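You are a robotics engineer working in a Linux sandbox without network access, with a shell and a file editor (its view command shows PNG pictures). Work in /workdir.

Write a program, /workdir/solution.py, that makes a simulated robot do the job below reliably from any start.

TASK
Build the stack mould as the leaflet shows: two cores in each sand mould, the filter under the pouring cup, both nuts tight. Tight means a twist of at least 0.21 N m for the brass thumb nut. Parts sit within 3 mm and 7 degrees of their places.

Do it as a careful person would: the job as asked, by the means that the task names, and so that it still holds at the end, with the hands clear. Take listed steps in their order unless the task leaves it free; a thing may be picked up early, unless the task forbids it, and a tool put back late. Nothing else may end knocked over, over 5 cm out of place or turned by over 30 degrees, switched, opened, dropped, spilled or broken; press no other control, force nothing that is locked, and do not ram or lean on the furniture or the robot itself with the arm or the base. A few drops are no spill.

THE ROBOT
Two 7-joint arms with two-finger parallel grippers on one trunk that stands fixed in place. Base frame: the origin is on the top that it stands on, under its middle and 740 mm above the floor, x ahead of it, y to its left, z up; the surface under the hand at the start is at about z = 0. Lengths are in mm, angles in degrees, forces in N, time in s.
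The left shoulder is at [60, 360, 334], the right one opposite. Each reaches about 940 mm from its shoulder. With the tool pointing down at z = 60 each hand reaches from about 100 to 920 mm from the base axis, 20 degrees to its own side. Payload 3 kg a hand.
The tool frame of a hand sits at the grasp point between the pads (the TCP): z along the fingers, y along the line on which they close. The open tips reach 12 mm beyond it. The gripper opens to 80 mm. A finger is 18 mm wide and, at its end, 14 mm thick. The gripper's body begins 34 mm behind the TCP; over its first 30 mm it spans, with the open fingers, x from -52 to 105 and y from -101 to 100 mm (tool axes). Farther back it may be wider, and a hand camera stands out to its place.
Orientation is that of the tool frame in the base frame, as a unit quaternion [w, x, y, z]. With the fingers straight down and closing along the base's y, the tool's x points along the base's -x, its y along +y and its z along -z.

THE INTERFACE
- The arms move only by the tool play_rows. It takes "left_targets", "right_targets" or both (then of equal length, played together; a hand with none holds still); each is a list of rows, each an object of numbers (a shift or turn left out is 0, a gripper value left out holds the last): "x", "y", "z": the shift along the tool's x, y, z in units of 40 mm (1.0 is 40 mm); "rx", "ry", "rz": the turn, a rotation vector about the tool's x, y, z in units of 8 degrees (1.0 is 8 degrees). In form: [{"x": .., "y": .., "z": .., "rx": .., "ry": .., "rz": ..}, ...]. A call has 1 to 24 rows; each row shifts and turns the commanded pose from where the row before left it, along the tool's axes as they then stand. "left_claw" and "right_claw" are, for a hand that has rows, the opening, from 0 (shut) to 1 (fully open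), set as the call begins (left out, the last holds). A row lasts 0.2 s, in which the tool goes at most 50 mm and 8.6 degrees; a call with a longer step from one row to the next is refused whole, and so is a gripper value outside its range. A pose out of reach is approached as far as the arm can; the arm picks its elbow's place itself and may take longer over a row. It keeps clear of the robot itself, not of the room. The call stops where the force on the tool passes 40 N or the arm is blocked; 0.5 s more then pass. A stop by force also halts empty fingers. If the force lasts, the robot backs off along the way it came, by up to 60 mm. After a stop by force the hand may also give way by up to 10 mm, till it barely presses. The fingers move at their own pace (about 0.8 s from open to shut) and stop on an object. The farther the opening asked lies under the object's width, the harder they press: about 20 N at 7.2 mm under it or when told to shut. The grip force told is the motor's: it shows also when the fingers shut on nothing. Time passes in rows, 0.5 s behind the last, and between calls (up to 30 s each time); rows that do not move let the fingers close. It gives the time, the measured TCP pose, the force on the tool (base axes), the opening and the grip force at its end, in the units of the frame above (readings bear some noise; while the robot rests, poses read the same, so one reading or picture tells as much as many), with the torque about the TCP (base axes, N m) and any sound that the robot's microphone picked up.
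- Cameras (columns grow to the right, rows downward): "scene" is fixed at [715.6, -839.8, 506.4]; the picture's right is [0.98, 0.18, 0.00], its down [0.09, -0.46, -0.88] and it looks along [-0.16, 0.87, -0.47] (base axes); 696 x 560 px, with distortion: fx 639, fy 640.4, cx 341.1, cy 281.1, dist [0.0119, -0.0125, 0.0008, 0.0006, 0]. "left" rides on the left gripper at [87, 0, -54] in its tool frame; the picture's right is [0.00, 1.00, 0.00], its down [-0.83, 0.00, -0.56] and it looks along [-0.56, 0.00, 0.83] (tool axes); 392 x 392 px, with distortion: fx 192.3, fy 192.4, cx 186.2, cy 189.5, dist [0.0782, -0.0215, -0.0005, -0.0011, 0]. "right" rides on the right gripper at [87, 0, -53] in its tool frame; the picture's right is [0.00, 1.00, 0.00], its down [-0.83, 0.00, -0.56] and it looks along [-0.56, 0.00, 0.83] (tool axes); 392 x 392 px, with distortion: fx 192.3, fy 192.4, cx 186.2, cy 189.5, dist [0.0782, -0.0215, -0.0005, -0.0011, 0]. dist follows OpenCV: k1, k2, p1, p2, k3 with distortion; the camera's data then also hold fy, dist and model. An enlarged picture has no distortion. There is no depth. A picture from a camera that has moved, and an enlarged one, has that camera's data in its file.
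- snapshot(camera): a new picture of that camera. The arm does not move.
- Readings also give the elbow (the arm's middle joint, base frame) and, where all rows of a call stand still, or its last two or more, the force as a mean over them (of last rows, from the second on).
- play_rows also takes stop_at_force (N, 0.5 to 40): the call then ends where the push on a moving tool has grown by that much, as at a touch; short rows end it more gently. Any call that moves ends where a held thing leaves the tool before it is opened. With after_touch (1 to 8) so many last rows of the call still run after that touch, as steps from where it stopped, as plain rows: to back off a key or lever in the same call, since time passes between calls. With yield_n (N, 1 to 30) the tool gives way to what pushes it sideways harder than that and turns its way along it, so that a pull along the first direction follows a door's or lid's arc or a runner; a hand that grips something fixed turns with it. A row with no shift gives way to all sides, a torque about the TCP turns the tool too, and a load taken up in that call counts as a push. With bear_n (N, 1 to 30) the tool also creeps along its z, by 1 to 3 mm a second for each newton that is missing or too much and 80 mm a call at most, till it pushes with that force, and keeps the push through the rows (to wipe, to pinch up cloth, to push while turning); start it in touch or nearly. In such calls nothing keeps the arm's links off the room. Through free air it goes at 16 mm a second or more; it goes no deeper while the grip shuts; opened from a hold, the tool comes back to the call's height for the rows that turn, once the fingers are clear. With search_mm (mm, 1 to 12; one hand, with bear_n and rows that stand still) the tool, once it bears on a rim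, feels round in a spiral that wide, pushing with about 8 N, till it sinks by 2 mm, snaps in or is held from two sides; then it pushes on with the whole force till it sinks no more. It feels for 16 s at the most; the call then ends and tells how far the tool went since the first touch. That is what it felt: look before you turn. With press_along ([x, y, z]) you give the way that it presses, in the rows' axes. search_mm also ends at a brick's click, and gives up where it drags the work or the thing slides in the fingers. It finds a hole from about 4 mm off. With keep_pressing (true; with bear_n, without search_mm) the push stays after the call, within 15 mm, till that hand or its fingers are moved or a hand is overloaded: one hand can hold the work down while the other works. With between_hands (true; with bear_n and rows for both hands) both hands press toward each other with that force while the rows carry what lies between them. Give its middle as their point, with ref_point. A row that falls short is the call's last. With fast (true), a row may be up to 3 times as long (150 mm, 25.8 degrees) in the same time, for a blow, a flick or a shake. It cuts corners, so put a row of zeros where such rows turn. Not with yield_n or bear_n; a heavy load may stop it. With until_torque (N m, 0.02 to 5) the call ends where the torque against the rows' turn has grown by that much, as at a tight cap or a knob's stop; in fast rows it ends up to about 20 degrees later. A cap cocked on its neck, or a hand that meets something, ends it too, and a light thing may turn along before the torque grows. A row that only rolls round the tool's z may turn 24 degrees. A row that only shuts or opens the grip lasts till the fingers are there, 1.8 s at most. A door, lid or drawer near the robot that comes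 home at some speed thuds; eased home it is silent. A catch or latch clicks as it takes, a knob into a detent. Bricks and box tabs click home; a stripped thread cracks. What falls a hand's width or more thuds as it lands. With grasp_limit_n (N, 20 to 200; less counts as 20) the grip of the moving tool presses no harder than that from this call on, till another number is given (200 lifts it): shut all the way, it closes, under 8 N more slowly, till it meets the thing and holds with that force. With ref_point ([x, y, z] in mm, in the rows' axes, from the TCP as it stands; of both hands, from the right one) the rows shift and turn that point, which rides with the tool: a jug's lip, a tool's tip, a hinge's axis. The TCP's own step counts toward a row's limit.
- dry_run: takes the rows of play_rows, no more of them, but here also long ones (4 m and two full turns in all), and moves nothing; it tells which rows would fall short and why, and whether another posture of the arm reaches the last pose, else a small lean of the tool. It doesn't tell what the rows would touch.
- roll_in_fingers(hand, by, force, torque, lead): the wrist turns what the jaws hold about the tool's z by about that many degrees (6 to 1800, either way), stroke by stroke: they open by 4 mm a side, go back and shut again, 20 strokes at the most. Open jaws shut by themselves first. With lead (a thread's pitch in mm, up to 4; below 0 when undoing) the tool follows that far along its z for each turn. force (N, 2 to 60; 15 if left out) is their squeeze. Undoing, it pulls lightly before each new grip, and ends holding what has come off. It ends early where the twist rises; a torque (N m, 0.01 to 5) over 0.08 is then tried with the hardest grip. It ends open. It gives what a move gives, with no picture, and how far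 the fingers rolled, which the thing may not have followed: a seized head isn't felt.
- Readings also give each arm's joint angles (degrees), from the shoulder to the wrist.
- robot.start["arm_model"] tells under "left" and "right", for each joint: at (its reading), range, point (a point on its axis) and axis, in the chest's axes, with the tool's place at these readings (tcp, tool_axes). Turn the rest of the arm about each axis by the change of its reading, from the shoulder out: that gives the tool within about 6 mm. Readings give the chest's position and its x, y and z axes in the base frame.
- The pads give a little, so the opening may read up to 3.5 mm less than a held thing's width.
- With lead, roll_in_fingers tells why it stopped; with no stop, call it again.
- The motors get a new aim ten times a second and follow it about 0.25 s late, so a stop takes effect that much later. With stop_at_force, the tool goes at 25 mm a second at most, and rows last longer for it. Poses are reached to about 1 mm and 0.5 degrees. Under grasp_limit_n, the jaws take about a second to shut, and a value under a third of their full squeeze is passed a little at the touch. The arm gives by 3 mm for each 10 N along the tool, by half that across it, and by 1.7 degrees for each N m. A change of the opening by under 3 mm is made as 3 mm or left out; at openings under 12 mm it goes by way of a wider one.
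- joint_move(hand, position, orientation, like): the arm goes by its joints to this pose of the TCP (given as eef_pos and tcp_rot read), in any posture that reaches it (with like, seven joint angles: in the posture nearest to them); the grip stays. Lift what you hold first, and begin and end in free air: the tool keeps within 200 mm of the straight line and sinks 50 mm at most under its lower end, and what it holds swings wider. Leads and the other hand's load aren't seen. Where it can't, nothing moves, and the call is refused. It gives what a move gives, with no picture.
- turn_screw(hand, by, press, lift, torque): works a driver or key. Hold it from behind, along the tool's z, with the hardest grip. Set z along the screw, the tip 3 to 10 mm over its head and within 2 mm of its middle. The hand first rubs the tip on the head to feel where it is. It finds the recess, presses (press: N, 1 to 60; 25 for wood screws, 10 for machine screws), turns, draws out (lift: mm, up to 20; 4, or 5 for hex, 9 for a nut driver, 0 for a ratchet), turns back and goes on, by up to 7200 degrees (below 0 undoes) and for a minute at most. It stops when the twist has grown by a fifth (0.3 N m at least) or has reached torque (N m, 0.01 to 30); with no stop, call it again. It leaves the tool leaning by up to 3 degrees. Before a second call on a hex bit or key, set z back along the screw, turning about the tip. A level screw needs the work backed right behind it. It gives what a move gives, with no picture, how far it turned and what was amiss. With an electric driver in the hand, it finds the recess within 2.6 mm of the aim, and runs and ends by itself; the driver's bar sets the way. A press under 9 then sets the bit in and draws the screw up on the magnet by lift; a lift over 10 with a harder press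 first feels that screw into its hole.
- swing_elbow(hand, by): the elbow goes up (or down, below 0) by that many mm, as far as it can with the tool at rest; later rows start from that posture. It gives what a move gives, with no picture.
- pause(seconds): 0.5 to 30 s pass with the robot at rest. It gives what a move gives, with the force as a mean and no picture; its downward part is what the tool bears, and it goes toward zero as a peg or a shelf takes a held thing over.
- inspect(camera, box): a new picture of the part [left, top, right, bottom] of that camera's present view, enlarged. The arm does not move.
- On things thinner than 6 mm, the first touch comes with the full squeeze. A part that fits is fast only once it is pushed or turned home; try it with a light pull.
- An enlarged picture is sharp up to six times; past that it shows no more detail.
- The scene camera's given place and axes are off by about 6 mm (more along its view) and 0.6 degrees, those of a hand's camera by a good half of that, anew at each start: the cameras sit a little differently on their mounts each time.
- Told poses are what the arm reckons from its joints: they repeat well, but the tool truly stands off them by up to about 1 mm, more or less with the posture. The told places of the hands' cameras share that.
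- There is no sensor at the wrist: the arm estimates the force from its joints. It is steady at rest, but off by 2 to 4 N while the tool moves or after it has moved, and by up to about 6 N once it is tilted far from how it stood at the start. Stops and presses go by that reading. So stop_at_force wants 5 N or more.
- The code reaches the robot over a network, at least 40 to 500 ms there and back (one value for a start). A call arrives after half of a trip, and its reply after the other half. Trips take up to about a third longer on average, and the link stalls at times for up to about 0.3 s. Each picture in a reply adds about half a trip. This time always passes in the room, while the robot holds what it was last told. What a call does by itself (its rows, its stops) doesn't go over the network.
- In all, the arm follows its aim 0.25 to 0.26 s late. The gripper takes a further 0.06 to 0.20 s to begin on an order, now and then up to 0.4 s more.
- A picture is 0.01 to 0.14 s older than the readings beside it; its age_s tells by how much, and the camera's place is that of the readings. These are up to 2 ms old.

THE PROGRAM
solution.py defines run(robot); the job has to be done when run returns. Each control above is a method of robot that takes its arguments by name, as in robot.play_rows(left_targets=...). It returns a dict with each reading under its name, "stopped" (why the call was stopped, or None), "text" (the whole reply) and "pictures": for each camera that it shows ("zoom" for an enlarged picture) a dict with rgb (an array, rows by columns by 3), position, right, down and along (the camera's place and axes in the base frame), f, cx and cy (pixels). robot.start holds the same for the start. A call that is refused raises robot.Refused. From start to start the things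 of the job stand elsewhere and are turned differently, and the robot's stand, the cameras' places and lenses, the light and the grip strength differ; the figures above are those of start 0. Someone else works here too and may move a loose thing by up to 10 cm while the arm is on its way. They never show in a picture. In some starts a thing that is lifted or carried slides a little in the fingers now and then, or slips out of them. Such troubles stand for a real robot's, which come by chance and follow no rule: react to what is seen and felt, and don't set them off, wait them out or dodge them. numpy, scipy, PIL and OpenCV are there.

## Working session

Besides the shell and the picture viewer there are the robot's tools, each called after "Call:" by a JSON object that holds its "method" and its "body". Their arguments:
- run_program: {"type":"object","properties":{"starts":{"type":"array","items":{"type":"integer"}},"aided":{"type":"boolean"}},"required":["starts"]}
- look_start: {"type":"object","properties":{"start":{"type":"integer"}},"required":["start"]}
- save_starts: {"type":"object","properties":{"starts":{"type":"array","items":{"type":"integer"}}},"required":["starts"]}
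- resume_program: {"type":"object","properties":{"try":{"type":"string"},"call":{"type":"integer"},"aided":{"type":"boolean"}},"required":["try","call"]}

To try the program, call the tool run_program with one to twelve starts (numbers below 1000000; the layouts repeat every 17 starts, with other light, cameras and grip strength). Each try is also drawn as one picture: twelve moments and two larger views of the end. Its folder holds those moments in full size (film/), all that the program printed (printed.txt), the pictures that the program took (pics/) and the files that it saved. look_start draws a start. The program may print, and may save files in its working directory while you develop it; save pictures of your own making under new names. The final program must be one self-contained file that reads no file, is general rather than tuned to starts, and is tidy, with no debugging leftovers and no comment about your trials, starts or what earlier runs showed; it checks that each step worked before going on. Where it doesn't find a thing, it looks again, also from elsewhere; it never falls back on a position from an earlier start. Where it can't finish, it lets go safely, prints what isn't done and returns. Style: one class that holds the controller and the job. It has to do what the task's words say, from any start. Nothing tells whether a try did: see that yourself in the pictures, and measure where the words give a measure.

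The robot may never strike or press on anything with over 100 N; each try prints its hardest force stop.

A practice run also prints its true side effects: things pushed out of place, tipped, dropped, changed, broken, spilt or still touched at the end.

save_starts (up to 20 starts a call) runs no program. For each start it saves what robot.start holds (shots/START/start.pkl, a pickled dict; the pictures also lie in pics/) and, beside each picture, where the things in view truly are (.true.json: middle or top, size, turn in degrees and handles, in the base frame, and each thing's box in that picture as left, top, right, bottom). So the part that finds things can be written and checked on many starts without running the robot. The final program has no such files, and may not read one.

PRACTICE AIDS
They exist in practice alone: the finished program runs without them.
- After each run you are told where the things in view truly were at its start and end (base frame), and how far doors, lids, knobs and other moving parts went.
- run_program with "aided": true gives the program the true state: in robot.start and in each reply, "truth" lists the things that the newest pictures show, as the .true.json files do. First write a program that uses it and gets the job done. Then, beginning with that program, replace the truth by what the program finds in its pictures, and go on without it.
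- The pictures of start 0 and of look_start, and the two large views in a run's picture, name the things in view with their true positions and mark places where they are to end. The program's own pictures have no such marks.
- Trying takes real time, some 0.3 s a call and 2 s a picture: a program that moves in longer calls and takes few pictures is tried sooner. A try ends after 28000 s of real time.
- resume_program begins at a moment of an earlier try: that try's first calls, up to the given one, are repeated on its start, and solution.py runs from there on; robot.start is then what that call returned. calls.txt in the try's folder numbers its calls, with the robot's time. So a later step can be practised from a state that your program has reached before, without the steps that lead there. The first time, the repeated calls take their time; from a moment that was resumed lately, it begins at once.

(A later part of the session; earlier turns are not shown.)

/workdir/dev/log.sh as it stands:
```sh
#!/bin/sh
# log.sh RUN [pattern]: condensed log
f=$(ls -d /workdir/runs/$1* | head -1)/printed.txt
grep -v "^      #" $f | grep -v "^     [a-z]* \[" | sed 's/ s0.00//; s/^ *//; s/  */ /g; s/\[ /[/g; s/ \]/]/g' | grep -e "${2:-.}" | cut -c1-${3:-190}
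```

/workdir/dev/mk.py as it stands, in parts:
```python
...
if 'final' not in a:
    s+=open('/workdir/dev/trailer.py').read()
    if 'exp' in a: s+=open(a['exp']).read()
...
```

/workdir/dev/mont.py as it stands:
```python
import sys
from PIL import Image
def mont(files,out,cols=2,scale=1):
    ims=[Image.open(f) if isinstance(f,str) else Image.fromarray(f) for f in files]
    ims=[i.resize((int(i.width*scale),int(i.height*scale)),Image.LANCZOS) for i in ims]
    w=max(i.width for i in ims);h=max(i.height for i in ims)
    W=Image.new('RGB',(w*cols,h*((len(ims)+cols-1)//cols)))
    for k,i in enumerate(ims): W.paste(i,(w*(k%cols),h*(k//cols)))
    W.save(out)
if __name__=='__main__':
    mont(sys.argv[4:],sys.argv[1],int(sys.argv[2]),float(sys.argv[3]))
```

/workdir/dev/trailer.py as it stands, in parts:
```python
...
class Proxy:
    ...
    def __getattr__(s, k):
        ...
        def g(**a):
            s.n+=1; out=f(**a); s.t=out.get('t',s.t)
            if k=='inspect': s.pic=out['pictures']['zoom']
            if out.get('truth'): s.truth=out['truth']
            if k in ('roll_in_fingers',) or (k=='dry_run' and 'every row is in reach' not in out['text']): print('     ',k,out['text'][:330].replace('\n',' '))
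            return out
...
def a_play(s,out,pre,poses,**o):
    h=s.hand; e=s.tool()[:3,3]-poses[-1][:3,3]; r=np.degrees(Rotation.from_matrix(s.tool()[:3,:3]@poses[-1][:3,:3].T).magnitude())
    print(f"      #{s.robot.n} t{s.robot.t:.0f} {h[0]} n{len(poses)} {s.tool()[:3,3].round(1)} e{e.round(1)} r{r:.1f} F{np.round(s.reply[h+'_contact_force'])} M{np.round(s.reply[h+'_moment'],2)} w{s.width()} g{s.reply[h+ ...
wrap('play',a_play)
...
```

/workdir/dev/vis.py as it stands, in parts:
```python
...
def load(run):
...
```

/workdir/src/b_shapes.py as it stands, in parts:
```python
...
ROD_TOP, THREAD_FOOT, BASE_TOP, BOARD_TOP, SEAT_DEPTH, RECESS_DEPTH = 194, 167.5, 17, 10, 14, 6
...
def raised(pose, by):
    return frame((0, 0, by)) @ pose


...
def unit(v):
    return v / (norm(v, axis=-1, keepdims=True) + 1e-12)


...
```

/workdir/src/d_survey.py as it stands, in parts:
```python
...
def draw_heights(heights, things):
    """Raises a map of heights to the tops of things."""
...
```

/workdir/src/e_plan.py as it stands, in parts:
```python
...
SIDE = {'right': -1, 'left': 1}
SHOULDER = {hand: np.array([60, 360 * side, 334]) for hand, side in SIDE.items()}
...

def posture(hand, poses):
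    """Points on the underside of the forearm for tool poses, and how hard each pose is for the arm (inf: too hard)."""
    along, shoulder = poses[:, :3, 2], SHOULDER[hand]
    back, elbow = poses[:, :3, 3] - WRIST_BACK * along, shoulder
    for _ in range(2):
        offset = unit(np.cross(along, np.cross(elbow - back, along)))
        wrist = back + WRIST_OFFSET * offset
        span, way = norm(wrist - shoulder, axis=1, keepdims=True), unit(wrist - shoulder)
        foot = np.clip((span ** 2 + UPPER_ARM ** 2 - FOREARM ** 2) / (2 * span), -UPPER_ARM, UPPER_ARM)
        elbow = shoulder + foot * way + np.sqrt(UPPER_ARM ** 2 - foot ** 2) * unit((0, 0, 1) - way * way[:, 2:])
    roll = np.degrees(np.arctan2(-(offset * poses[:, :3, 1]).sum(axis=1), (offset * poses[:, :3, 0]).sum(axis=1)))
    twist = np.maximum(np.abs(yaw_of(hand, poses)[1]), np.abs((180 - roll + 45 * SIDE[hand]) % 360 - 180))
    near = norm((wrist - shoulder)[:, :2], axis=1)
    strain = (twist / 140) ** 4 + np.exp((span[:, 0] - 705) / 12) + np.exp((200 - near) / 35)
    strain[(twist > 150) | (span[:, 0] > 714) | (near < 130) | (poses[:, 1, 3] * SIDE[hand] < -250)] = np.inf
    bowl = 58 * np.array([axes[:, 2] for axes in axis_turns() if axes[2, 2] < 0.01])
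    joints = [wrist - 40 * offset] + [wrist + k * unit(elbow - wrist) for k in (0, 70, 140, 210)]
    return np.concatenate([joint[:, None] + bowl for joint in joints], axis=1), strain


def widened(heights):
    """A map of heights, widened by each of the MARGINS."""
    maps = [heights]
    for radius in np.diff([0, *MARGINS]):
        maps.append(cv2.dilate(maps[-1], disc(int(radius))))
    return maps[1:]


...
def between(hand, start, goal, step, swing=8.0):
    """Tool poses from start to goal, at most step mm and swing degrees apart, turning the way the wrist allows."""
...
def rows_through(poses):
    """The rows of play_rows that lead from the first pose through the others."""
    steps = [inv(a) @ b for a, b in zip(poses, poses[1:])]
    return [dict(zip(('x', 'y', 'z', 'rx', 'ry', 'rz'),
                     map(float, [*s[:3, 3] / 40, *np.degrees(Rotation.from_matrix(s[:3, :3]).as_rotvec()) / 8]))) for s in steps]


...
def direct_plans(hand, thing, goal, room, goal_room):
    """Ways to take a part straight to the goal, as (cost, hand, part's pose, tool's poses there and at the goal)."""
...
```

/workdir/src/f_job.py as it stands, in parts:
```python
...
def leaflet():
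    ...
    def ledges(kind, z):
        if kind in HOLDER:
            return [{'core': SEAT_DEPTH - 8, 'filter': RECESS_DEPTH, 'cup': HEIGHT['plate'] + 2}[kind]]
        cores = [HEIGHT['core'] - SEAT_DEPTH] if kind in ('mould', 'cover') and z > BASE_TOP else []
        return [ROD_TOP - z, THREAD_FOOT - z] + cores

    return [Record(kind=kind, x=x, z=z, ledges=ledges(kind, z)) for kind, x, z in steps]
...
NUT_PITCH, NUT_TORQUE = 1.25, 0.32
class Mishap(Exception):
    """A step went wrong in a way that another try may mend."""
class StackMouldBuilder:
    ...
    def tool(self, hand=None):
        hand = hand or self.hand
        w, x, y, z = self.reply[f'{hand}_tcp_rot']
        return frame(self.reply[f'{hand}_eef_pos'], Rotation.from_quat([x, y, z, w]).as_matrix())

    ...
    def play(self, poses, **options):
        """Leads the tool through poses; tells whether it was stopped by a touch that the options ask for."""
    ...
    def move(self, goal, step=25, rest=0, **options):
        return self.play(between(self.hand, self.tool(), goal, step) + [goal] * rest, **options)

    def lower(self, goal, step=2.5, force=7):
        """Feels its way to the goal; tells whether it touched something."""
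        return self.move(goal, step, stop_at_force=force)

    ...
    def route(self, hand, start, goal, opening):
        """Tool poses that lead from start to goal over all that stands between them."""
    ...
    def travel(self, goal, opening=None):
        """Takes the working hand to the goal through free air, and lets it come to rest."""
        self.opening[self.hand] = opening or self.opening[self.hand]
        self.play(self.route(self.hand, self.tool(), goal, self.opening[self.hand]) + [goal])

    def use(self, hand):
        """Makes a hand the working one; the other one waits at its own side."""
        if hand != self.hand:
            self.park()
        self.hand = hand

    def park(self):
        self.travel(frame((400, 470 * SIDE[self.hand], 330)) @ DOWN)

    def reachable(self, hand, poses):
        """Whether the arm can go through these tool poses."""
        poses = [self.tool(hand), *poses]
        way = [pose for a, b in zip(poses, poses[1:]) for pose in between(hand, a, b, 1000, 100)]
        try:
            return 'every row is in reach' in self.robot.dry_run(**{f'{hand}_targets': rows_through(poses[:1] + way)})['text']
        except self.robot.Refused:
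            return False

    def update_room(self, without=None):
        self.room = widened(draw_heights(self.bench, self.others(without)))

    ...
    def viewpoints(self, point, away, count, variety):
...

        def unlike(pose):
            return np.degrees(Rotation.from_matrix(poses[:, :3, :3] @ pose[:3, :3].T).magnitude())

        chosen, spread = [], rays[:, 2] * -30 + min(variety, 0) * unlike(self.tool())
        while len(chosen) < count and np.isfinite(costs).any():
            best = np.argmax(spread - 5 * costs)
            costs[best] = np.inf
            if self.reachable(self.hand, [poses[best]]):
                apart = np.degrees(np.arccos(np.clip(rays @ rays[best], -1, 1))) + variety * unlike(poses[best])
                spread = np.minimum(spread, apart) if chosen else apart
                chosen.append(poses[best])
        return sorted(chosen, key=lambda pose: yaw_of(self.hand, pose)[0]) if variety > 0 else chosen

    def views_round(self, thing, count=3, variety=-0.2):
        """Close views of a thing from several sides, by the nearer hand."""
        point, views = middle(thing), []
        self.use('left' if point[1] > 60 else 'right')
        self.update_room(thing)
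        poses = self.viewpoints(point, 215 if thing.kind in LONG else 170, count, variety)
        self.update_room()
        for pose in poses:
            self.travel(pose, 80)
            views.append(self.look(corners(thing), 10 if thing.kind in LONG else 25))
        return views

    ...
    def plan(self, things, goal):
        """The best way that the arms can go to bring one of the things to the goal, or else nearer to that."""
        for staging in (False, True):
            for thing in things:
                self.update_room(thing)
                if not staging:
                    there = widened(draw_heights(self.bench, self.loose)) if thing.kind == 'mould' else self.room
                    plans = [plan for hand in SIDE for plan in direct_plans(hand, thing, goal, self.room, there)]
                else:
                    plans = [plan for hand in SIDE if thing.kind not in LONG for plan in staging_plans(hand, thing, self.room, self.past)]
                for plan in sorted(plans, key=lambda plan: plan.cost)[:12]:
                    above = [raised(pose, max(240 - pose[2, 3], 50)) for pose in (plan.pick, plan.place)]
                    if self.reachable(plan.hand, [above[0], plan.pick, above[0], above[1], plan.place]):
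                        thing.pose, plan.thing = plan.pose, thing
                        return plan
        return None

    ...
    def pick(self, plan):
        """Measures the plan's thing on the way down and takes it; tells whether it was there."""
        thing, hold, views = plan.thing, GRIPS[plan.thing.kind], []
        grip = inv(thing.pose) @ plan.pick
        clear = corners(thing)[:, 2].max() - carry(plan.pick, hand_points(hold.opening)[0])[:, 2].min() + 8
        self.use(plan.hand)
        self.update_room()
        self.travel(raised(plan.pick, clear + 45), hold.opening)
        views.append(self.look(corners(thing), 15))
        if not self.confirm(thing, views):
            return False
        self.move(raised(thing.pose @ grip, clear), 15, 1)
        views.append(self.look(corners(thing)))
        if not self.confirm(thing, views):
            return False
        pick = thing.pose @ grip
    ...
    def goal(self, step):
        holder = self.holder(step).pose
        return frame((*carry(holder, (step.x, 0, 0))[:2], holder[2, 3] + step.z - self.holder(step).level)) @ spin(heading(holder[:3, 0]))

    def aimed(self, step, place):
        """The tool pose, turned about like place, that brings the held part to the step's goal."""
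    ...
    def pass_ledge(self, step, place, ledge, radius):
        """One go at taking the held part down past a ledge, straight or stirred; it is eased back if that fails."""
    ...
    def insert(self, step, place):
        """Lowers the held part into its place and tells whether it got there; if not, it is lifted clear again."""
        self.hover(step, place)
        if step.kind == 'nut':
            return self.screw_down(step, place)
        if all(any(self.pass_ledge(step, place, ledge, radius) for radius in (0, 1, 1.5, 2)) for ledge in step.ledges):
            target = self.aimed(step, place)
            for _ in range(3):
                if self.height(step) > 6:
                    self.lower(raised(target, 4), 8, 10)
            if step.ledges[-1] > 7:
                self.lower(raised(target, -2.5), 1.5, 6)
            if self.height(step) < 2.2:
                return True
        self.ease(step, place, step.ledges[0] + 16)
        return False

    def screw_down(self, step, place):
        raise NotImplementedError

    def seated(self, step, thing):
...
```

View /workdir/runs/029_start37/film.png

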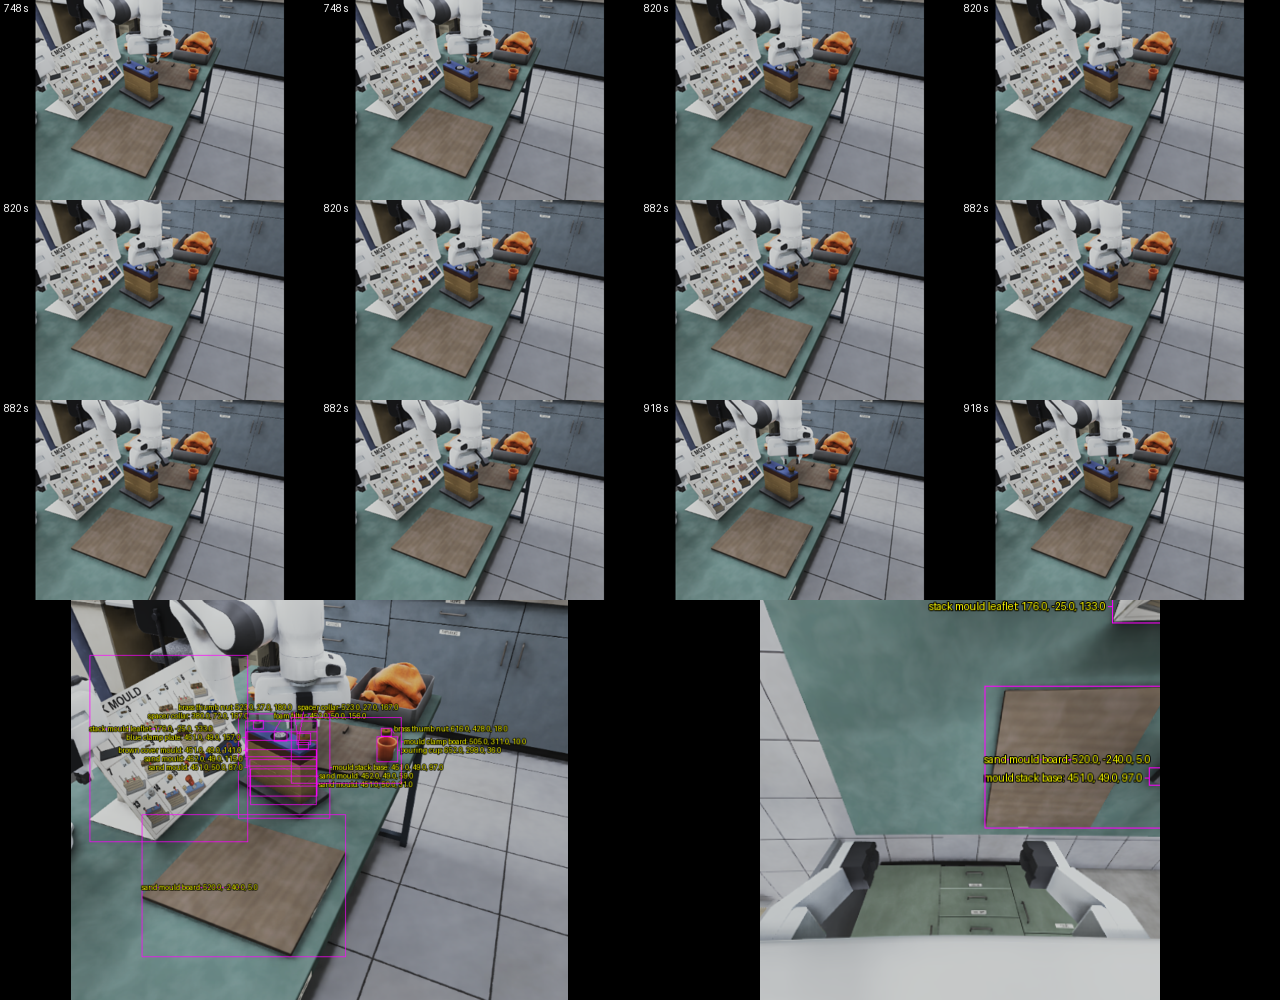

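```bash
cd /workdir
cat dev/t_plan.py; cat dev/util.py | head -60; cat dev/par.sh; ls shots | head -40; grep -n "blocked" runs/027*/printed.txt | cut -c1-400; dev/log.sh 027 "PLAN" 200
```

```text
exec(open('/workdir/dev/vis.py').read())
STEP={'mould':(0,17),'core':(37,31),'cover':(0,129),'filter':(0,147),'plate':(0,153),'collar':(75,161),'nut':(75,173),'cup':(0,153)}
def info(h,p): return f"{p[:3,3].round()} tw {yaw_of(h,p)[1]:.0f} tilt {np.degrees(np.arcsin(p[2,0])):.0f} roll {np.degrees(np.arcsin(p[2,1])):.0f}"
def layout(s):
    S,past,bench,F=pickle.load(open(f'/tmp/sv{s}.pkl','rb'))
    bench=bench_heights(S,past,[f for f in F if f.kind in LONG])
    want=dict(base=1,mould=4,cover=1,plate=1,core=8,filter=1,collar=2,nut=2,cup=1)
    for f in F:
        if f.kind in ('core','filter') and middle(f)[0]>750 and middle(f)[1]>0: f.kind='collar'; f.solid=SHAPES['collar']; f.pose=frame((*middle(f)[:2],10))
    F=[f for k,n in want.items() for f in sorted([f for f in F if f.kind==k and (height_at(widened(bench)[-1],middle(f))<50)],key=lambda f:-f.score)[:n]]
    for f in F:
        if f.kind=='core':
            t=min([t for t in truth(s) if t['name']=='white core'],key=lambda t:norm(middle(f)-t['centre']))
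            if norm(middle(f)-t['centre'])<20: f.pose=frame(t['centre'])@spin(t['yaw']-90)@pitch(t['tilt'])@frame((0,0,-12))
    return past,bench,F
if __name__=='__main__':
  for s in map(int,sys.argv[1:]):
    s%=17
    past,bench,F=layout(s); base=F[0]; print('==',s); t0=time.time(); out=[]
    done=[base]; left=F[1:]
    for kind in ('mould','core','cover','filter','plate','collar','nut','cup'):
        for t in [f for f in left if f.kind==kind]:
            x,z=STEP[kind]; goal=base.pose@frame((x*(-1)**len(out),0,z))
            room=widened(draw_heights(bench,done+[f for f in left if f is not t]))
            P=sorted([p for h in SIDE for p in direct_plans(h,t,goal,room)],key=lambda p:p.cost)
            if not P and kind not in LONG: P=sorted([p for h in SIDE for p in staging_plans(h,t,room,past)],key=lambda p:p.cost)
            if not P: print('  NONE',desc(t))
            else:
                p=P[0]; out.append((kind,P[:4]))
                if p.cost>4.6 or not p.final: print(f'  {kind} lean {lean(t.pose):.0f} {p.hand[0]} {"" if p.final else "STAGE"} c{p.cost:.1f}',info(p.hand,p.pick),'->',info(p.hand,p.place))
            if kind!='core': left=[f for f in left if f is not t]
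        left=[f for f in left if f.kind!=kind]
        if kind!='core': done.append(part(kind,base.pose@frame((STEP[kind][0],0,STEP[kind][1]))))
    print('  t',round(time.time()-t0)); pickle.dump(out,open(f'/tmp/plan{s}.pkl','wb'))
import pickle,numpy as np,cv2,glob,sys
sys.path.insert(0,'/workdir/dev')
from mont import mont
def ortho(pics,z,x0,x1,y0,y1,res=1.):
    X,Y=np.meshgrid(np.arange(x0,x1,res),np.arange(y0,y1,res),indexing='ij')
    out=np.zeros(X.shape+(3,),np.uint8)
    for c in pics:
        P=np.stack([X,Y,np.full_like(X,z)],-1)-c['position']
        d=P@c['along'];u=(c['f']*(P@c['right'])/d+c['cx']).astype('f');v=(c['f']*(P@c['down'])/d+c['cy']).astype('f')
        m=(u>=0)&(u<=391)&(v>=0)&(v<=391)&(d>0)
        out[m]=cv2.remap(c['rgb'],u,v,cv2.INTER_LINEAR)[m]
    return out
def survey(s): return pickle.load(open(glob.glob(f'/workdir/runs/01[23]_start{s}')[0]+'/log.pkl','rb'))
export OMP_NUM_THREADS=1
(python $1 17 18 19 20 21 22 23 24 25 > /tmp/a.txt 2>&1 & python $1 26 27 28 29 30 31 32 33 > /tmp/b.txt 2>&1; wait); cat /tmp/a.txt /tmp/b.txt
0
1
10
11
12
13
14
15
16
2
3
4
5
6
7
8
9
243:      #251 t341 l n6 [ 457.4 -241.6   42.7] e[ 0.2 -1.4  6.7] r0.2 F[-1.  0.  1.] M[-0.02 -0.23 -0.1 ] w72.9 g0.1 stopped in row 6 (left hand): the arm was blocked (upper arm on something outside); the commanded pose is now the measured one 
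PLAN 0.1s mould [454.8 218.2 23.2] yaw 2.9 lean 0.7 s0.70 left final True c3.6 [446.9 216.8 35.8] tw 68 tilt 0 roll 9 -> [443.7 47.8 43.5] tw 66 tilt 0 roll 10
PLAN 0.6s core [649.5 -93.7 11.8] yaw -0.0 lean 0.0 s0.58 left final True c3.0 [648.9 -94.8 29.1] tw -37 tilt 14 roll 0 -> [416.7 60.5 60.4] tw 37 tilt 14 roll 0
PLAN 0.6s core [640.6 -132.7 21.9] yaw 0.0 lean 0.0 s0.58 left final True c2.8 [639.5 -133.1 39.2] tw -75 tilt 14 roll 0 -> [485.5 37.9 60.3] tw -76 tilt 14 roll 0
PLAN 0.1s mould [421.6 -152.3 23.7] yaw 13.5 lean 1.8 s0.76 left final True c3.5 [429.2 -149.6 36.2] tw -67 tilt 0 roll 8 -> [443.9 51.1 71.7] tw 66 tilt 0 roll 10
PLAN 0.8s core [594.5 -211.8 22.] yaw -0.0 lean 0.0 s0.67 left final True c3.0 [593.3 -211.8 39.3] tw -88 tilt 14 roll 0 -> [486. 38.1 88.5] tw -75 tilt 14 roll 0
PLAN 0.6s core [625.7 -243.9 22.] yaw 0.0 lean 0.0 s0.65 left final True c4.3 [624.8 -242.9 39.5] tw 42 tilt -16 roll -0 -> [417.7 59.7 89.] tw -62 tilt -16 roll 0
PLAN 0.1s mould [464.7 -242.6 24.3] yaw -0.0 lean 4.3 s0.76 left final True c3.0 [456.6 -242.9 36.8] tw 102 tilt -0 roll 6 -> [443.6 51.2 99.7] tw 66 tilt 0 roll 10
PLAN 0.1s mould [464.2 -240.4 24.3] yaw -0.0 lean 0.3 s0.66 right final True c3.7 [456.2 -239.1 36.8] tw -62 tilt -0 roll -10 -> [444.4 53.5 99.4] tw -110 tilt 0 roll -10
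PLAN 0.3s core [635.6 -284. 22.] yaw -0.0 lean 0.0 s0.71 right final True c2.4 [637. -282.9 39.9] tw -13 tilt 21 roll -0 -> [417.1 61.7 116.8] tw -73 tilt 21 roll 0
PLAN 0.4s core [670.8 -271. 22.] yaw 0.0 lean 0.0 s0.69 right final True c2.3 [669.9 -269.4 39.9] tw 67 tilt 21 roll 0 -> [484.7 40. 116.8] tw 34 tilt 21 roll 0
PLAN 0.1s mould [439.7 -353.6 24.7] yaw 166.0 lean 0.7 s0.82 right final True c3.5 [432.1 -350.6 37.2] tw -60 tilt -0 roll -9 -> [443.3 52.9 127.7] tw -110 tilt 0 roll -10
PLAN 0.4s core [626.7 -322.3 22.] yaw 0.0 lean 0.0 s0.73 right final True c1.9 [626.1 -321.2 39.3] tw 71 tilt 14 roll 0 -> [485.5 38.2 144.4] tw 74 tilt 14 roll 0
PLAN 0.4s core [586.6 -407. 12.] yaw -0.0 lean 0.0 s0.75 right final True c1.9 [587.7 -407.3 29.3] tw -50 tilt 14 roll -0 -> [417.1 59.7 144.7] tw -102 tilt 14 roll 0
PLAN 0.3s None
PLAN 0.3s cover [450.4 306.4 21.] yaw 2.8 lean 0.5 s0.78 left final True c2.5 [430.4 305.5 29.] tw 56 tilt -0 roll -0 -> [432.4 53.1 149.1] tw 66 tilt 0 roll 0
PLAN 0.9s filter [585.5 212.9 19.] yaw 0.0 lean 0.0 s0.66 left final True c1.5 [585.5 212.9 30.] tw -19 tilt -0 roll 0 -> [452. 49.6 166.7] tw 16 tilt 0 roll 0
PLAN 0.5s plate [446.2 394.4 23.2] yaw 2.8 lean 1.4 s0.81 left final True c2.7 [421.1 393. 32.4] tw 43 tilt -1 roll 1 -> [427.9 57.7 166.6] tw 67 tilt 0 roll 0
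PLAN 0.9s collar [575. 357.5 15.9] yaw 0.0 lean 0.0 s0.68 left final True c1.8 [575. 357.5 23.9] tw 5 tilt 0 roll 0 -> [523. 27. 174.8] tw 43 tilt 0 roll 0
PLAN 0.4s collar [563.7 427.2 16.] yaw 0.0 lean 0.0 s0.75 left final True c3.0 [564.9 425.2 26.8] tw -22 tilt 28 roll -0 -> [381.3 71.7 178.4] tw 29 tilt 28 roll 0
PLAN 0.1s nut [631.3 360.5 17.2] yaw -0.0 lean 0.0 s0.49 left final True c2.4 [631.3 360.5 24.9] tw -15 tilt -0 roll 0 -> [522.6 28. 188.1] tw 23 tilt 0 roll 0
```

```bash
cd /workdir; cat > /tmp/fk.py <<'EOF'
import pickle,json,glob,numpy as np
from scipy.spatial.transform import Rotation as R
np.set_printoptions(suppress=True,precision=1)
S=pickle.load(open('shots/3/start.pkl','rb')); m=S['arm_model']['left']
print(m.keys() if isinstance(m,dict) else m)
for k,v in m.items(): print(k,v)
EOF
python /tmp/fk.py; for s in 0 1 3; do python - <<EOF
import json,glob
f=glob.glob('/workdir/shots/$s/**/*scene*.true.json',recursive=True)[0]
d=json.load(open(f))
d=d if isinstance(d,list) else d.get('things',d)
for t in d:
    if 'leaflet' in t['name'] or 'base' in t['name'] or 'bin' in t['name']: print(t)
EOF
done; sed -n 236,250p runs/027*/printed.txt | cut -c1-260
```

```text
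dict_keys(['at', 'range', 'point', 'axis', 'slides', 'tcp', 'tool_axes'])
at [3.17, 3.54, 2.42, 116.54, -0.19, 59.91, 5.66]
range [[-164.0, 164.0], [-99.0, 99.0], [-164.0, 164.0], [6.0, 174.0], [-164.0, 164.0], [-33.0, 179.0], [-209.0, 119.0]]
point [[60.0, 360.0, 0.0], [60.0, 360.0, 0.0], [79.5, 358.9, 315.4], [161.4, 350.9, 310.4], [533.3, 314.3, 189.3], [533.3, 314.3, 189.3], [620.9, 305.6, 82.4]]
axis [[0.0, 0.0, -1.0], [0.0552, 0.9985, 0.0], [-0.0616, 0.0034, -0.9981], [0.0972, 0.9953, -0.0026], [-0.8612, 0.0854, 0.5011], [0.0988, 0.9951, 0.0002], [-0.0003, -0.0002, 1.0]]
slides [False, False, False, False, False, False, False]
tcp [620.9, 305.6, -17.6]
tool_axes [[-1.0, 0.0001, -0.0003], [0.0001, 1.0, 0.0002], [0.0003, 0.0002, -1.0]]
{'name': 'mould stack base', 'centre': [474.0, 46.0, 97.0], 'size': [220.0, 110.0, 194.0], 'yaw': -101.0, 'tilt': 0, 'foot_top_z': [0.0, 194.0], 'box': [233, 160, 352, 328]}
{'name': 'mould stack base', 'centre': [414.0, 74.0, 97.0], 'size': [220.0, 110.0, 194.0], 'yaw': 126.0, 'tilt': 0, 'foot_top_z': [0.0, 194.0], 'box': [205, 157, 297, 289]}
{'name': 'mould stack base', 'centre': [451.0, 49.0, 97.0], 'size': [220.0, 110.0, 194.0], 'yaw': 162.0, 'tilt': 0, 'foot_top_z': [0.0, 194.0], 'box': [225, 150, 350, 318]}
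      #244 t333 l n4 [443.8  50.7 223.2] e[ 0.6 -0.2 -0.1] r0.1 F[-1. -1.  0.] M[ 0.08 -0.08 -0.09] w72.9 g0.1  
   holder v79 base [451.7  49.9  96.9] yaw 162.2 lean 0.0 s0.61 moved [-0.09  0.08  0.13] sup [0.77 0.72] | true [451.0, 49.0, 97.0] 162.0 0
      #246 t336 l n10 [ 457.1 -242.5  110. ] e[ 0.5  0.4 -0.5] r0.4 F[-1. -1.  0.] M[ 0.15 -0.26  0.02] w72.9 g0.1  
   confirm v80 True mould [ 465.3 -239.3   23.5] yaw -0.1 lean 0.8 s0.76 moved [ 0.6  3.4 -0.8] sup [0.79] | true [465.0, -240.0, 24.0] -180.0 0
      #248 t338 l n5 [ 457.  -239.7   63.8] e[-0.2  0.6 -0.9] r0.2 F[-1. -2.  2.] M[ 0.15 -0.27  0.  ] w72.9 g0.1  
   confirm v81 True mould [ 465.2 -239.1   23.5] yaw -0.1 lean 0.5 s0.76 moved [-0.   0.2  0. ] sup [0.78 0.73] | true [465.0, -240.0, 24.0] -180.0 0
      #250 t340 l n3 [ 457.6 -239.8   53. ] e[ 0.4  0.4 -0.2] r0.3 F[-1. -1.  0.] M[ 0.08 -0.2  -0.05] w72.9 g0.1  
      #251 t341 l n6 [ 457.4 -241.6   42.7] e[ 0.2 -1.4  6.7] r0.2 F[-1.  0.  1.] M[-0.02 -0.23 -0.1 ] w72.9 g0.1 stopped in row 6 (left hand): the arm was blocked (upper arm on something outside); the commanded pose is now the measured one 
      #252 t342 l n2 [ 457.6 -241.5   82.1] e[ 0.2  0.1 -0.6] r0.0 F[-1. -1. -0.] M[ 0.12 -0.12 -0.05] w72.9 g0.0  
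      #253 t348 l n22 [398.7 471.4 327.7] e[-1.3  1.4 -2.3] r0.3 F[-1. -1.  2.] M[ 0.04 -0.22 -0.09] w72.9 g0.0  
      #257 t351 r n9 [ 449.1 -301.4  132.4] e[-0.3 -0.1 -0.4] r0.3 F[ 0. -0.  0.] M[ 0.05 -0.01 -0.13] w79.9 g0.1  
      #259 t353 r n8 [ 582.1 -135.2   92.8] e[-0.3  0.4 -0.2] r0.3 F[ 0. -0. -1.] M[-0.04  0.1   0.03] w79.9 g0.1  
      #261 t356 r n9 [ 451.6 -171.8  132.9] e[ 0.2 -0.3  0.1] r0.3 F[-0.  1. -0.] M[ 0.05  0.   -0.08] w79.9 g0.0  
   study v84 True mould [ 465.2 -239.1   23.5] yaw -0.1 lean 0.5 s0.76 -> mould [ 464.2 -240.4   24.3] yaw -0.0 lean 0.3 s0.66 | true [465.0, -240.0, 24.0] -180.0 0
STEP 7 mould 0 call 262 t 356 real 427
```

```bash
cd /workdir; cat > /tmp/fk.py <<'EOF'
import pickle,json,glob,numpy as np
from scipy.spatial.transform import Rotation as R
np.set_printoptions(suppress=True,precision=1)
S=pickle.load(open('shots/3/start.pkl','rb')); m=S['arm_model']['left']
def fk(q):
    P=np.array(m['point']+[m['tcp']],float); A=np.array(m['axis'],float)
    for k in range(7):
        r=R.from_rotvec(np.radians(q[k]-m['at'][k])*A[k]).as_matrix()
        P[k+1:]=(P[k+1:]-P[k])@r.T+P[k]; A[k+1:]=A[k+1:]@r.T
    return P+[0,0,334]
for q in ([-92.0, -23.5, 125.7, 121.1, 26.5, 47.5, -168.7],[-95.6, -21.8, 129.8, 121.4, 23.7, 46.4, -199.2],[-76.8, -42.5, 106.6, 118.8, 49.5, 58.4, -56.3]):
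    print(fk(q)[[2,3,4,6,7]].tolist().__repr__()[:0],fk(q)[[2,3,4,6,7]].round().tolist())
EOF
python /tmp/fk.py; grep -l leaflet shots/*/pics/*.true.json | head -3; python - <<'EOF'
import json,glob
for s in range(17):
  out={}
  for f in glob.glob(f'/workdir/shots/{s}/**/*.true.json',recursive=True):
    d=json.load(open(f)); d=d if isinstance(d,list) else d.get('things',d)
    for t in d:
        if 'leaflet' in t['name'] or 'base' in t['name'] : out[t['name']]=(t['centre'],t['size'],t['yaw'])
  print(s,out)
EOF
```

```text
 [[64.0, 234.0, 624.0], [133.0, 192.0, 605.0], [440.0, 55.0, 401.0], [524.0, 28.0, 294.0], [524.0, 27.0, 194.0]]
 [[71.0, 243.0, 627.0], [139.0, 201.0, 608.0], [440.0, 57.0, 399.0], [523.0, 27.0, 293.0], [523.0, 26.0, 193.0]]
 [[11.0, 152.0, 567.0], [84.0, 117.0, 551.0], [435.0, 32.0, 395.0], [522.0, 26.0, 288.0], [522.0, 26.0, 188.0]]
0 {'mould stack base': ([474.0, 46.0, 97.0], [220.0, 110.0, 194.0], -101.0)}
1 {'mould stack base': ([414.0, 74.0, 97.0], [220.0, 110.0, 194.0], 126.0)}
2 {'mould stack base': ([447.0, 91.0, 97.0], [220.0, 110.0, 194.0], 108.0)}
3 {'mould stack base': ([451.0, 49.0, 97.0], [220.0, 110.0, 194.0], 162.0)}
4 {'mould stack base': ([537.0, 88.0, 97.0], [220.0, 110.0, 194.0], -150.0)}
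5 {'mould stack base': ([486.0, 46.0, 97.0], [220.0, 110.0, 194.0], 142.0)}
6 {'mould stack base': ([502.0, 25.0, 97.0], [220.0, 110.0, 194.0], 93.0)}
7 {'mould stack base': ([453.0, 66.0, 97.0], [220.0, 110.0, 194.0], -12.0)}
8 {'mould stack base': ([430.0, 53.0, 97.0], [220.0, 110.0, 194.0], 174.0)}
9 {'mould stack base': ([463.0, 124.0, 97.0], [220.0, 110.0, 194.0], 157.0)}
10 {'mould stack base': ([436.0, 94.0, 97.0], [220.0, 110.0, 194.0], -89.0)}
11 {'mould stack base': ([499.0, 205.0, 97.0], [220.0, 110.0, 194.0], 176.0)}
12 {'mould stack base': ([405.0, 122.0, 97.0], [220.0, 110.0, 194.0], -2.0)}
13 {'mould stack base': ([528.0, 126.0, 97.0], [220.0, 110.0, 194.0], -31.0)}
14 {'mould stack base': ([506.0, 23.0, 97.0], [220.0, 110.0, 194.0], -71.0)}
15 {'mould stack base': ([534.0, 48.0, 97.0], [220.0, 110.0, 194.0], -168.0)}
16 {'mould stack base': ([525.0, 57.0, 97.0], [220.0, 110.0, 194.0], -178.0)}
```

```bash
cd /workdir; python - <<'EOF'
import re
p='src/f_job.py'; s=open(p).read()
s=s.replace("""        return [ROD_TOP - z, THREAD_FOOT - z] + cores
""","""        return [ledge - z for ledge in (ROD_TOP, THREAD_FOOT) if ledge > z] + cores
""")
s=s.replace("""        if step.kind == 'nut':
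            return self.screw_down(step, place)
        if all(any(self.pass_ledge(step, place, ledge, radius) for radius in (0, 1, 1.5, 2)) for ledge in step.ledges):
            target = self.aimed(step, place)
""","""        if all(any(self.pass_ledge(step, place, ledge, radius) for radius in (0, 1, 1.5, 2)) for ledge in step.ledges):
            if step.kind == 'nut':
                return self.screw_down(step, place)
            target = self.aimed(step, place)
""")
s=s.replace("""    def screw_down(self, step, place):
        raise NotImplementedError
""","""    def roll(self, by):
        \"\"\"Turns the nut between the fingers along its thread; tells whether the twist reached the full torque.\"\"\"
        self.reply = self.robot.roll_in_fingers(hand=self.hand, by=by, lead=float(np.sign(by)) * NUT_PITCH, force=20, torque=NUT_TORQUE)
        self.aim[self.hand] = self.tool()
        return 'rose to the torque' in (self.reply['stopped'] or '')

    def screw_down(self, step, place):
        \"\"\"Starts the held nut on its thread, turns it tight and draws the hand up; one that binds is backed off.\"\"\"
        seat = self.aimed(step, place)
        self.lower(seat, 1.5, 5)
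        self.reply = self.robot.play_rows(**{f'{self.hand}_targets': [{'rz': 2}] * 4}, bear_n=4)
        self.held = None
        for _ in range(8):
            tight, gap = self.roll(1800), self.tool()[2, 3] - seat[2, 3]
            if gap < (2 if tight else -3):
                break
            if tight:
                self.roll(-200)
        self.play([self.tool()])
        self.move(raised(self.tool(), 35), 12, 1)
        if not tight or gap >= 2:
            raise Mishap('the nut does not come tight')
        return True
""")
s=s.replace("""        self.play(self.route(self.hand, self.tool(), goal, self.opening[self.hand]) + [goal])
""","""        self.play(self.route(self.hand, self.tool(), goal, self.opening[self.hand]) + [goal])
        sag = arm_joints(self.hand, goal[None])[0][0, 2] - self.reply[f'{self.hand}_elbow'][2]
        if sag > 25:
            self.reply = self.robot.swing_elbow(hand=self.hand, by=float(sag))
""")
s=s.replace("""        \"\"\"Takes the working hand to the goal through free air, and lets it come to rest.\"\"\"""","""        \"\"\"Takes the working hand to the goal through free air, and lets it come to rest with its elbow up.\"\"\"""")
s=s.replace("""                    if self.reachable(plan.hand, [above[0], plan.pick, above[0], above[1], plan.place]):""","""                    self.use(plan.hand)
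                    if self.reachable([above[0], plan.pick, above[0], above[1], plan.place]):""")
s=s.replace("""    def reachable(self, hand, poses):
        \"\"\"Whether the arm can go through these tool poses.\"\"\"
        poses = [self.tool(hand), *poses]
        way = [pose for a, b in zip(poses, poses[1:]) for pose in between(hand, a, b, 1000, 100)]
        try:
            return 'every row is in reach' in self.robot.dry_run(**{f'{hand}_targets': rows_through(poses[:1] + way)})['text']
""","""    def reachable(self, poses):
        \"\"\"Whether the working arm can go through these tool poses.\"\"\"
        poses = [self.tool(), *poses]
        way = [pose for a, b in zip(poses, poses[1:]) for pose in between(self.hand, a, b, 1000, 100)]
        try:
            return 'every row is in reach' in self.robot.dry_run(**{f'{self.hand}_targets': rows_through(poses[:1] + way)})['text']
""")
s=s.replace("self.reachable(self.hand, [poses[best]])","self.reachable([poses[best]])")
s=s.replace("""        self.use(plan.hand)
        self.update_room()
        self.travel(raised(plan.pick""","""        self.update_room()
        self.travel(raised(plan.pick""")
s=s.replace("""        self.use(plan.hand)
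        self.update_room()
        self.travel(raised(plan.place""","""        self.update_room()
        self.travel(raised(plan.place""")
s=s.replace("""    def park(self):
        self.travel(""","""    def park(self):
        self.update_room()
        self.travel(""")
open(p,'w').write(s)
p='src/e_plan.py'; s=open(p).read()
s=s.replace("""def posture(hand, poses):
    \"\"\"Points on the underside of the forearm for tool poses, and how hard each pose is for the arm (inf: too hard).\"\"\"
    along""","""def arm_joints(hand, poses):
    \"\"\"For tool poses with the elbow up: the elbow, the wrist, and the way from the tool's axis to the wrist.\"\"\"
    along""")
s=s.replace("""unit((0, 0, 1) - way * way[:, 2:])
    roll =""","""unit((0, 0, 1) - way * way[:, 2:])
    return elbow, wrist, offset


def posture(hand, poses):
    \"\"\"Points on the underside of the forearm for tool poses, and how hard each pose is for the arm (inf: too hard).\"\"\"
    elbow, wrist, offset = arm_joints(hand, poses)
    roll =""")
s=s.replace("""    near = norm((wrist - shoulder)[:, :2], axis=1)
    strain = (twist / 140) ** 4 + np.exp((span[:, 0] - 705) / 12) + np.exp((200 - near) / 35)
    strain[(twist > 150) | (span[:, 0] > 714) | (near < 130) | (poses[:, 1, 3] * SIDE[hand] < -250)] = np.inf
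""","""    span, near = norm(wrist - SHOULDER[hand], axis=1), norm((wrist - SHOULDER[hand])[:, :2], axis=1)
    across = np.maximum(-poses[:, 1, 3] * SIDE[hand], 0)
    strain = (twist / 140) ** 4 + np.exp((span - 705) / 12) + np.exp((200 - near) / 35) + (across / 120) ** 2
    strain[(twist > 150) | (span > 714) | (near < 130) | (across > 250)] = np.inf
""")
open(p,'w').write(s)
p='dev/trailer.py'; s=open(p).read()
s=s.replace("""g{s.reply[h+'_gripper_force']}",""","""g{s.reply[h+'_gripper_force']} q{np.round(s.reply[h+'_joint angles']).astype(int)[[0,1,2,6]]} sag{arm_joints(h,s.tool()[None])[0][0,2]-s.reply[h+'_elbow'][2]:.0f}",""")
s=s.replace("""            if k in ('roll_in_fingers',) or (k=='dry_run'""","""            if k in ('roll_in_fingers','swing_elbow'):
                h=a['hand']; print('   ',k,round(a['by']),'t',out['t'],out[h+'_eef_pos'],'elbow',out[h+'_elbow'],'q',np.round(out[h+'_joint angles']).astype(int),out.get('fingers rolled'),out.get('strokes'),out['stopped'],out.get('sound') or '')
            if (k=='dry_run'""")
open(p,'w').write(s)
EOF
grep -n "update_room(thing)" -A12 src/f_job.py | sed -n 1,60p; cat dev/vis.py | head -30
```

```text
200:        self.update_room(thing)
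201-        poses = self.viewpoints(point, 215 if thing.kind in LONG else 170, count, variety)
202-        self.update_room()
203-        for pose in poses:
204-            self.travel(pose, 80)
205-            views.append(self.look(corners(thing), 10 if thing.kind in LONG else 25))
206-        return views
207-
208-    def study(self, thing):
209-        """Measures a thing from close by, whichever way it lies; tells whether it is there."""
210-        views, others = self.views_round(thing), self.others(thing)
211-        if len(views) < 2:
212-            return False
--
313:                self.update_room(thing)
314-                if not staging:
315-                    there = widened(draw_heights(self.bench, self.loose)) if thing.kind == 'mould' else self.room
316-                    plans = [plan for hand in SIDE for plan in direct_plans(hand, thing, goal, self.room, there)]
317-                else:
318-                    plans = [plan for hand in SIDE if thing.kind not in LONG for plan in staging_plans(hand, thing, self.room, self.past)]
319-                for plan in sorted(plans, key=lambda plan: plan.cost)[:12]:
320-                    above = [raised(pose, max(240 - pose[2, 3], 50)) for pose in (plan.pick, plan.place)]
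321-                    self.use(plan.hand)
322-                    if self.reachable([above[0], plan.pick, above[0], above[1], plan.place]):
323-                        thing.pose, plan.thing = plan.pose, thing
324-                        return plan
325-        return None
import sys,glob,pickle,json,time
sys.path.insert(0,'/workdir/dev')
from mont import mont
for f in sorted(glob.glob('/workdir/src/[a-z]_*.py')): exec(compile(open(f).read(),f,'exec'))
def q2R(q): return Rotation.from_quat([q[1],q[2],q[3],q[0]]).as_matrix()
def mkview(e,h=None,corr=None):
    p=e['pic'];l=e['last']
    if h is None: h=min(('left','right'),key=lambda h:np.linalg.norm(np.array(l[h+'_eef_pos'])-p['position']))
    tool=frame(l[h+'_eef_pos'],q2R(l[h+'_tcp_rot']))
    told=frame(p['position'],np.c_[p['right'],p['down'],p['along']])
    return Record(hand=h,rgb=p['rgb'],image=cv2.GaussianBlur(np.float32(p['rgb']),(0,0),0.9),tool=tool,mount=np.linalg.inv(tool)@told,correction=np.eye(4) if corr is None else corr[h],f=p['f'],centre=np.array([p['cx'],p['cy']]),
        gripper=Record(solid=hand_shape(l[h+'_grip_width']),pose=tool),screens=[],tag=e['tag'])
def thing(kind,pose): return part(kind,pose)
def draw(view,things,scale=2,others=()):
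    im=cv2.resize(view.rgb,None,fx=scale,fy=scale,interpolation=cv2.INTER_CUBIC)
    for t in things:
        e=find_edges(t,view,others,1.)
        if e is None: continue
        s=(e.strength*np.exp(-0.5*(e.where/np.maximum(0.2*e.scale,0.7)[:,None])**2)).sum(1)
        for u,k in zip(e.pixels,s): cv2.circle(im,tuple(np.int32(((u+0.5)*scale-0.5)*16)),16,(0,255,0) if k>0.4 else (255,0,0),-1,cv2.LINE_AA,4)
    return im
def desc(t):
    return f"{t.kind} {middle(t).round(2)} yaw {heading(t.pose[:3,0]):.2f} lean {lean(t.pose):.2f}"
def survey(s): return pickle.load(open(glob.glob(f'/workdir/runs/01[23]_start{s}')[0]+'/log.pkl','rb'))
KIND={'mould stack base':'base','sand mould':'mould','white core':'core','brown cover mould':'cover','foam filter':'filter','blue clamp plate':'plate','spacer collar':'collar'}
def truth(s):
    T={}
    for c in ['scene','left','right']:
        for t in json.load(open(f'/workdir/shots/{s%17}/pics/000_{c}.true.json'))['things']: T[tuple(t['centre'])]=t
    return list(T.values())
```

```bash
cd /workdir; ls /tmp/sv*.pkl | wc -l; python - <<'EOF'
p='dev/t_plan.py'; s=open(p).read()
s=s.replace("direct_plans(h,t,goal,room)]","direct_plans(h,t,goal,room,widened(draw_heights(bench,[f for f in left if f is not t])) if kind=='mould' else room)]")
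s=s.replace("p.cost>4.6","p.cost>5.5")
open(p,'w').write(s)
EOF
time sh dev/par.sh dev/t_plan.py
```

```text
17
== 0
  NONE mould [464.95 232.15  24.71] yaw 0.03 lean 0.20
  NONE mould [ 465.01 -240.1    23.96] yaw -0.01 lean 0.75
  core lean 90 r STAGE c6.8 [ 709. -166.   16.] tw 120 tilt -24 roll 0 -> [ 481. -219.   32.] tw -33 tilt 46 roll 0
  collar lean 40 l STAGE c6.9 [585. 462.  23.] tw -67 tilt 32 roll 9 -> [441. 380.  32.] tw 12 tilt 44 roll 0
  t 10
== 1
  core lean 90 r STAGE c18.3 [ 213. -275.   13.] tw 150 tilt 0 roll 0 -> [560. -76.  13.] tw 15 tilt 0 roll 0
  nut lean 0 l STAGE c2.4 [864. 235.  26.] tw -96 tilt 24 roll 0 -> [641. 338.  26.] tw -13 tilt 24 roll 0
  t 11
== 2
  NONE mould [ 465.02 -189.86   23.93] yaw -0.03 lean 0.90
  core lean 90 r STAGE c6.7 [ 704. -243.   16.] tw 124 tilt -24 roll 0 -> [ 521. -259.   32.] tw 3 tilt 46 roll 0
  core lean 90 r STAGE c7.5 [698. -58.  19.] tw 107 tilt -24 roll 0 -> [640. -94.  32.] tw 20 tilt 52 roll -0
  core lean 90 r STAGE c6.3 [ 707. -114.   16.] tw 116 tilt -24 roll 0 -> [ 643. -302.   31.] tw -81 tilt 52 roll 0
  collar lean 0 l  c5.9 [596. 518.  17.] tw -61 tilt 28 roll -0 -> [470.  18. 178.] tw -7 tilt 28 roll -0
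  t 14
== 3
  t 8
== 4
  core lean 0 r  c5.7 [ 640. -204.   40.] tw 11 tilt -16 roll 0 -> [569. 105.  61.] tw -18 tilt -16 roll 0
  core lean 0 r  c5.8 [ 606. -264.   40.] tw -12 tilt -16 roll 0 -> [569. 105.  61.] tw -18 tilt -16 roll 0
  core lean 0 r  c5.7 [ 583. -338.   30.] tw 22 tilt -16 roll 0 -> [569. 105.  61.] tw -18 tilt -16 roll 0
  core lean 90 r STAGE c7.6 [ 700. -206.   19.] tw 119 tilt -24 roll 0 -> [ 480. -256.   33.] tw 31 tilt 46 roll 0
  nut lean 37 l STAGE c5.1 [638. 511.  27.] tw -54 tilt 29 roll -2 -> [521. 459.  32.] tw -27 tilt 46 roll 0
  t 10
== 5
  core lean 90 r STAGE c6.0 [ 415. -314.   16.] tw -104 tilt 42 roll -0 -> [ 402. -183.   32.] tw 48 tilt -34 roll -0
  collar lean 51 l STAGE c6.3 [812. 334.  23.] tw -82 tilt 33 roll 0 -> [675. 343.  27.] tw 17 tilt -18 roll -0
  nut lean 0 l STAGE c2.0 [858. 226.  26.] tw 75 tilt -18 roll 0 -> [679. 341.  26.] tw 17 tilt -18 roll 0
  t 16
== 6
  core lean 90 r STAGE c6.2 [662. -81.  16.] tw 19 tilt 42 roll -0 -> [ 600. -303.   32.] tw 39 tilt -34 roll -0
  t 11
== 7
  NONE mould [ 464.98 -189.89   24.06] yaw 0.00 lean 0.90
  t 7
== 8
  mould lean 1 r  c6.1 [ 473. -191.   37.] tw 113 tilt -0 roll -11 -> [438.  51.  43.] tw 81 tilt -0 roll -10
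  core lean 90 r STAGE c6.8 [ 720. -280.   16.] tw 128 tilt -24 roll 0 -> [ 481. -299.   32.] tw -23 tilt 46 roll 0
  nut lean 40 l STAGE c6.6 [648. 510.  23.] tw -46 tilt 32 roll -8 -> [479. 420.  32.] tw 7 tilt 44 roll 0
  t 11
== 9
  mould lean 1 r  c5.5 [ 207. -179.   34.] tw 39 tilt -1 roll -9 -> [470. 120.  44.] tw 62 tilt 0 roll -10
  core lean 90 r STAGE c12.0 [ 178. -250.   16.] tw 138 tilt -24 roll 0 -> [ 442. -137.   31.] tw -15 tilt 52 roll -0
  core lean 90 r STAGE c5.9 [ 403. -317.   16.] tw -85 tilt 42 roll 0 -> [ 403. -182.   32.] tw 78 tilt -34 roll 0
  NONE collar [790.33 363.83   6.  ] yaw 0.00 lean 0.00
  nut lean 0 l STAGE c3.2 [889. 214.  26.] tw -105 tilt 24 roll -0 -> [641. 258.  26.] tw -5 tilt 24 roll 0
  t 13
== 10
  mould lean 1 r  c8.2 [ 473. -191.   36.] tw 113 tilt -0 roll -11 -> [435.  86.  43.] tw -4 tilt -0 roll -10
  NONE mould [464.95 281.26  23.31] yaw -0.07 lean 0.82
  core lean 90 r STAGE c6.8 [ 720. -255.   16.] tw 125 tilt -24 roll 0 -> [ 641. -459.   22.] tw 25 tilt 46 roll 0
  nut lean 0 l STAGE c2.4 [661. 499.  26.] tw -28 tilt 30 roll -0 -> [640. 260.  27.] tw -5 tilt 22 roll 0
  t 10
== 11
  NONE mould [ 464.9  -139.14   23.17] yaw 0.09 lean 3.47
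  mould lean 6 r  c6.5 [ 434. -289.   35.] tw 26 tilt -6 roll -9 -> [507. 202.  43.] tw 79 tilt -0 roll -10
  core lean 0 r  c5.6 [ 561. -235.   39.] tw 74 tilt 14 roll 0 -> [535. 202.  60.] tw 41 tilt 14 roll -0
  core lean 90 l STAGE c7.8 [627.  29.  15.] tw -13 tilt -18 roll 0 -> [400.  99.  21.] tw 22 tilt 52 roll 0
  core lean 0 r  c5.6 [ 647. -220.   39.] tw 76 tilt 14 roll 0 -> [535. 202.  60.] tw 41 tilt 14 roll -0
  core lean 0 r  c5.7 [ 639. -272.   39.] tw -18 tilt 14 roll 0 -> [463. 207.  60.] tw -64 tilt 14 roll 0
  core lean 0 r  c5.6 [ 506. -200.   39.] tw 68 tilt 14 roll 0 -> [535. 202.  60.] tw 41 tilt 14 roll -0
  core lean 0 r  c5.7 [ 691. -221.   29.] tw -17 tilt 14 roll 0 -> [463. 207.  60.] tw -64 tilt 14 roll 0
  collar lean 7 l  c6.2 [485. 566.  19.] tw -65 tilt 32 roll -5 -> [574. 197. 178.] tw -21 tilt 28 roll -0
  nut lean 0 l STAGE c2.4 [644. 547.  26.] tw -23 tilt 30 roll -0 -> [560. 460.  27.] tw 4 tilt 22 roll -0
  t 14
== 12
  NONE mould [ 465.02 -189.84   24.02] yaw 0.02 lean 0.96
  t 7
== 13
  core lean 90 r STAGE c5.8 [ 572. -139.   18.] tw 67 tilt -30 roll 0 -> [ 527. -104.   31.] tw -104 tilt 52 roll -0
  plate lean 2 l  c5.8 [762. 447.  34.] tw -10 tilt -1 roll -1 -> [475. 158. 167.] tw 40 tilt 0 roll 0
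  NONE nut [938.94 275.67  17.29] yaw -0.00 lean 0.00
  t 9
== 14
  core lean 90 r STAGE c8.4 [ 154. -211.   18.] tw -58 tilt 42 roll -0 -> [360. -63.  34.] tw 0 tilt -28 roll -0
  collar lean 50 l STAGE c6.3 [815. 281.  35.] tw 123 tilt 1 roll -12 -> [678. 139.  30.] tw 65 tilt -28 roll -0
  nut lean 2 l STAGE c2.1 [861. 256.  30.] tw 84 tilt -13 roll -2 -> [639. 181.  26.] tw 2 tilt -12 roll 0
  t 17
== 15
  mould lean 0 r  c6.7 [ 420. -184.   36.] tw -65 tilt -0 roll 10 -> [526.  45.  43.] tw -74 tilt -0 roll 10
  core lean 90 l STAGE c7.1 [700. -80.  16.] tw 77 tilt -24 roll 0 -> [478. 257.  31.] tw -61 tilt 52 roll -0
  collar lean 44 l STAGE c6.7 [472. 511.  24.] tw -77 tilt 29 roll 7 -> [561. 459.  32.] tw -26 tilt 44 roll -0
  t 11
== 16
  core lean 90 r STAGE c5.4 [ 627. -369.   16.] tw 60 tilt -24 roll 0 -> [ 643. -302.   31.] tw -81 tilt 52 roll -0
  core lean 90 r STAGE c7.0 [ 584. -349.   19.] tw 46 tilt -24 roll 0 -> [ 645. -303.   32.] tw -81 tilt 52 roll 0
  t 16
real	1m52.178s
user	3m36.930s
sys	0m2.783s
```

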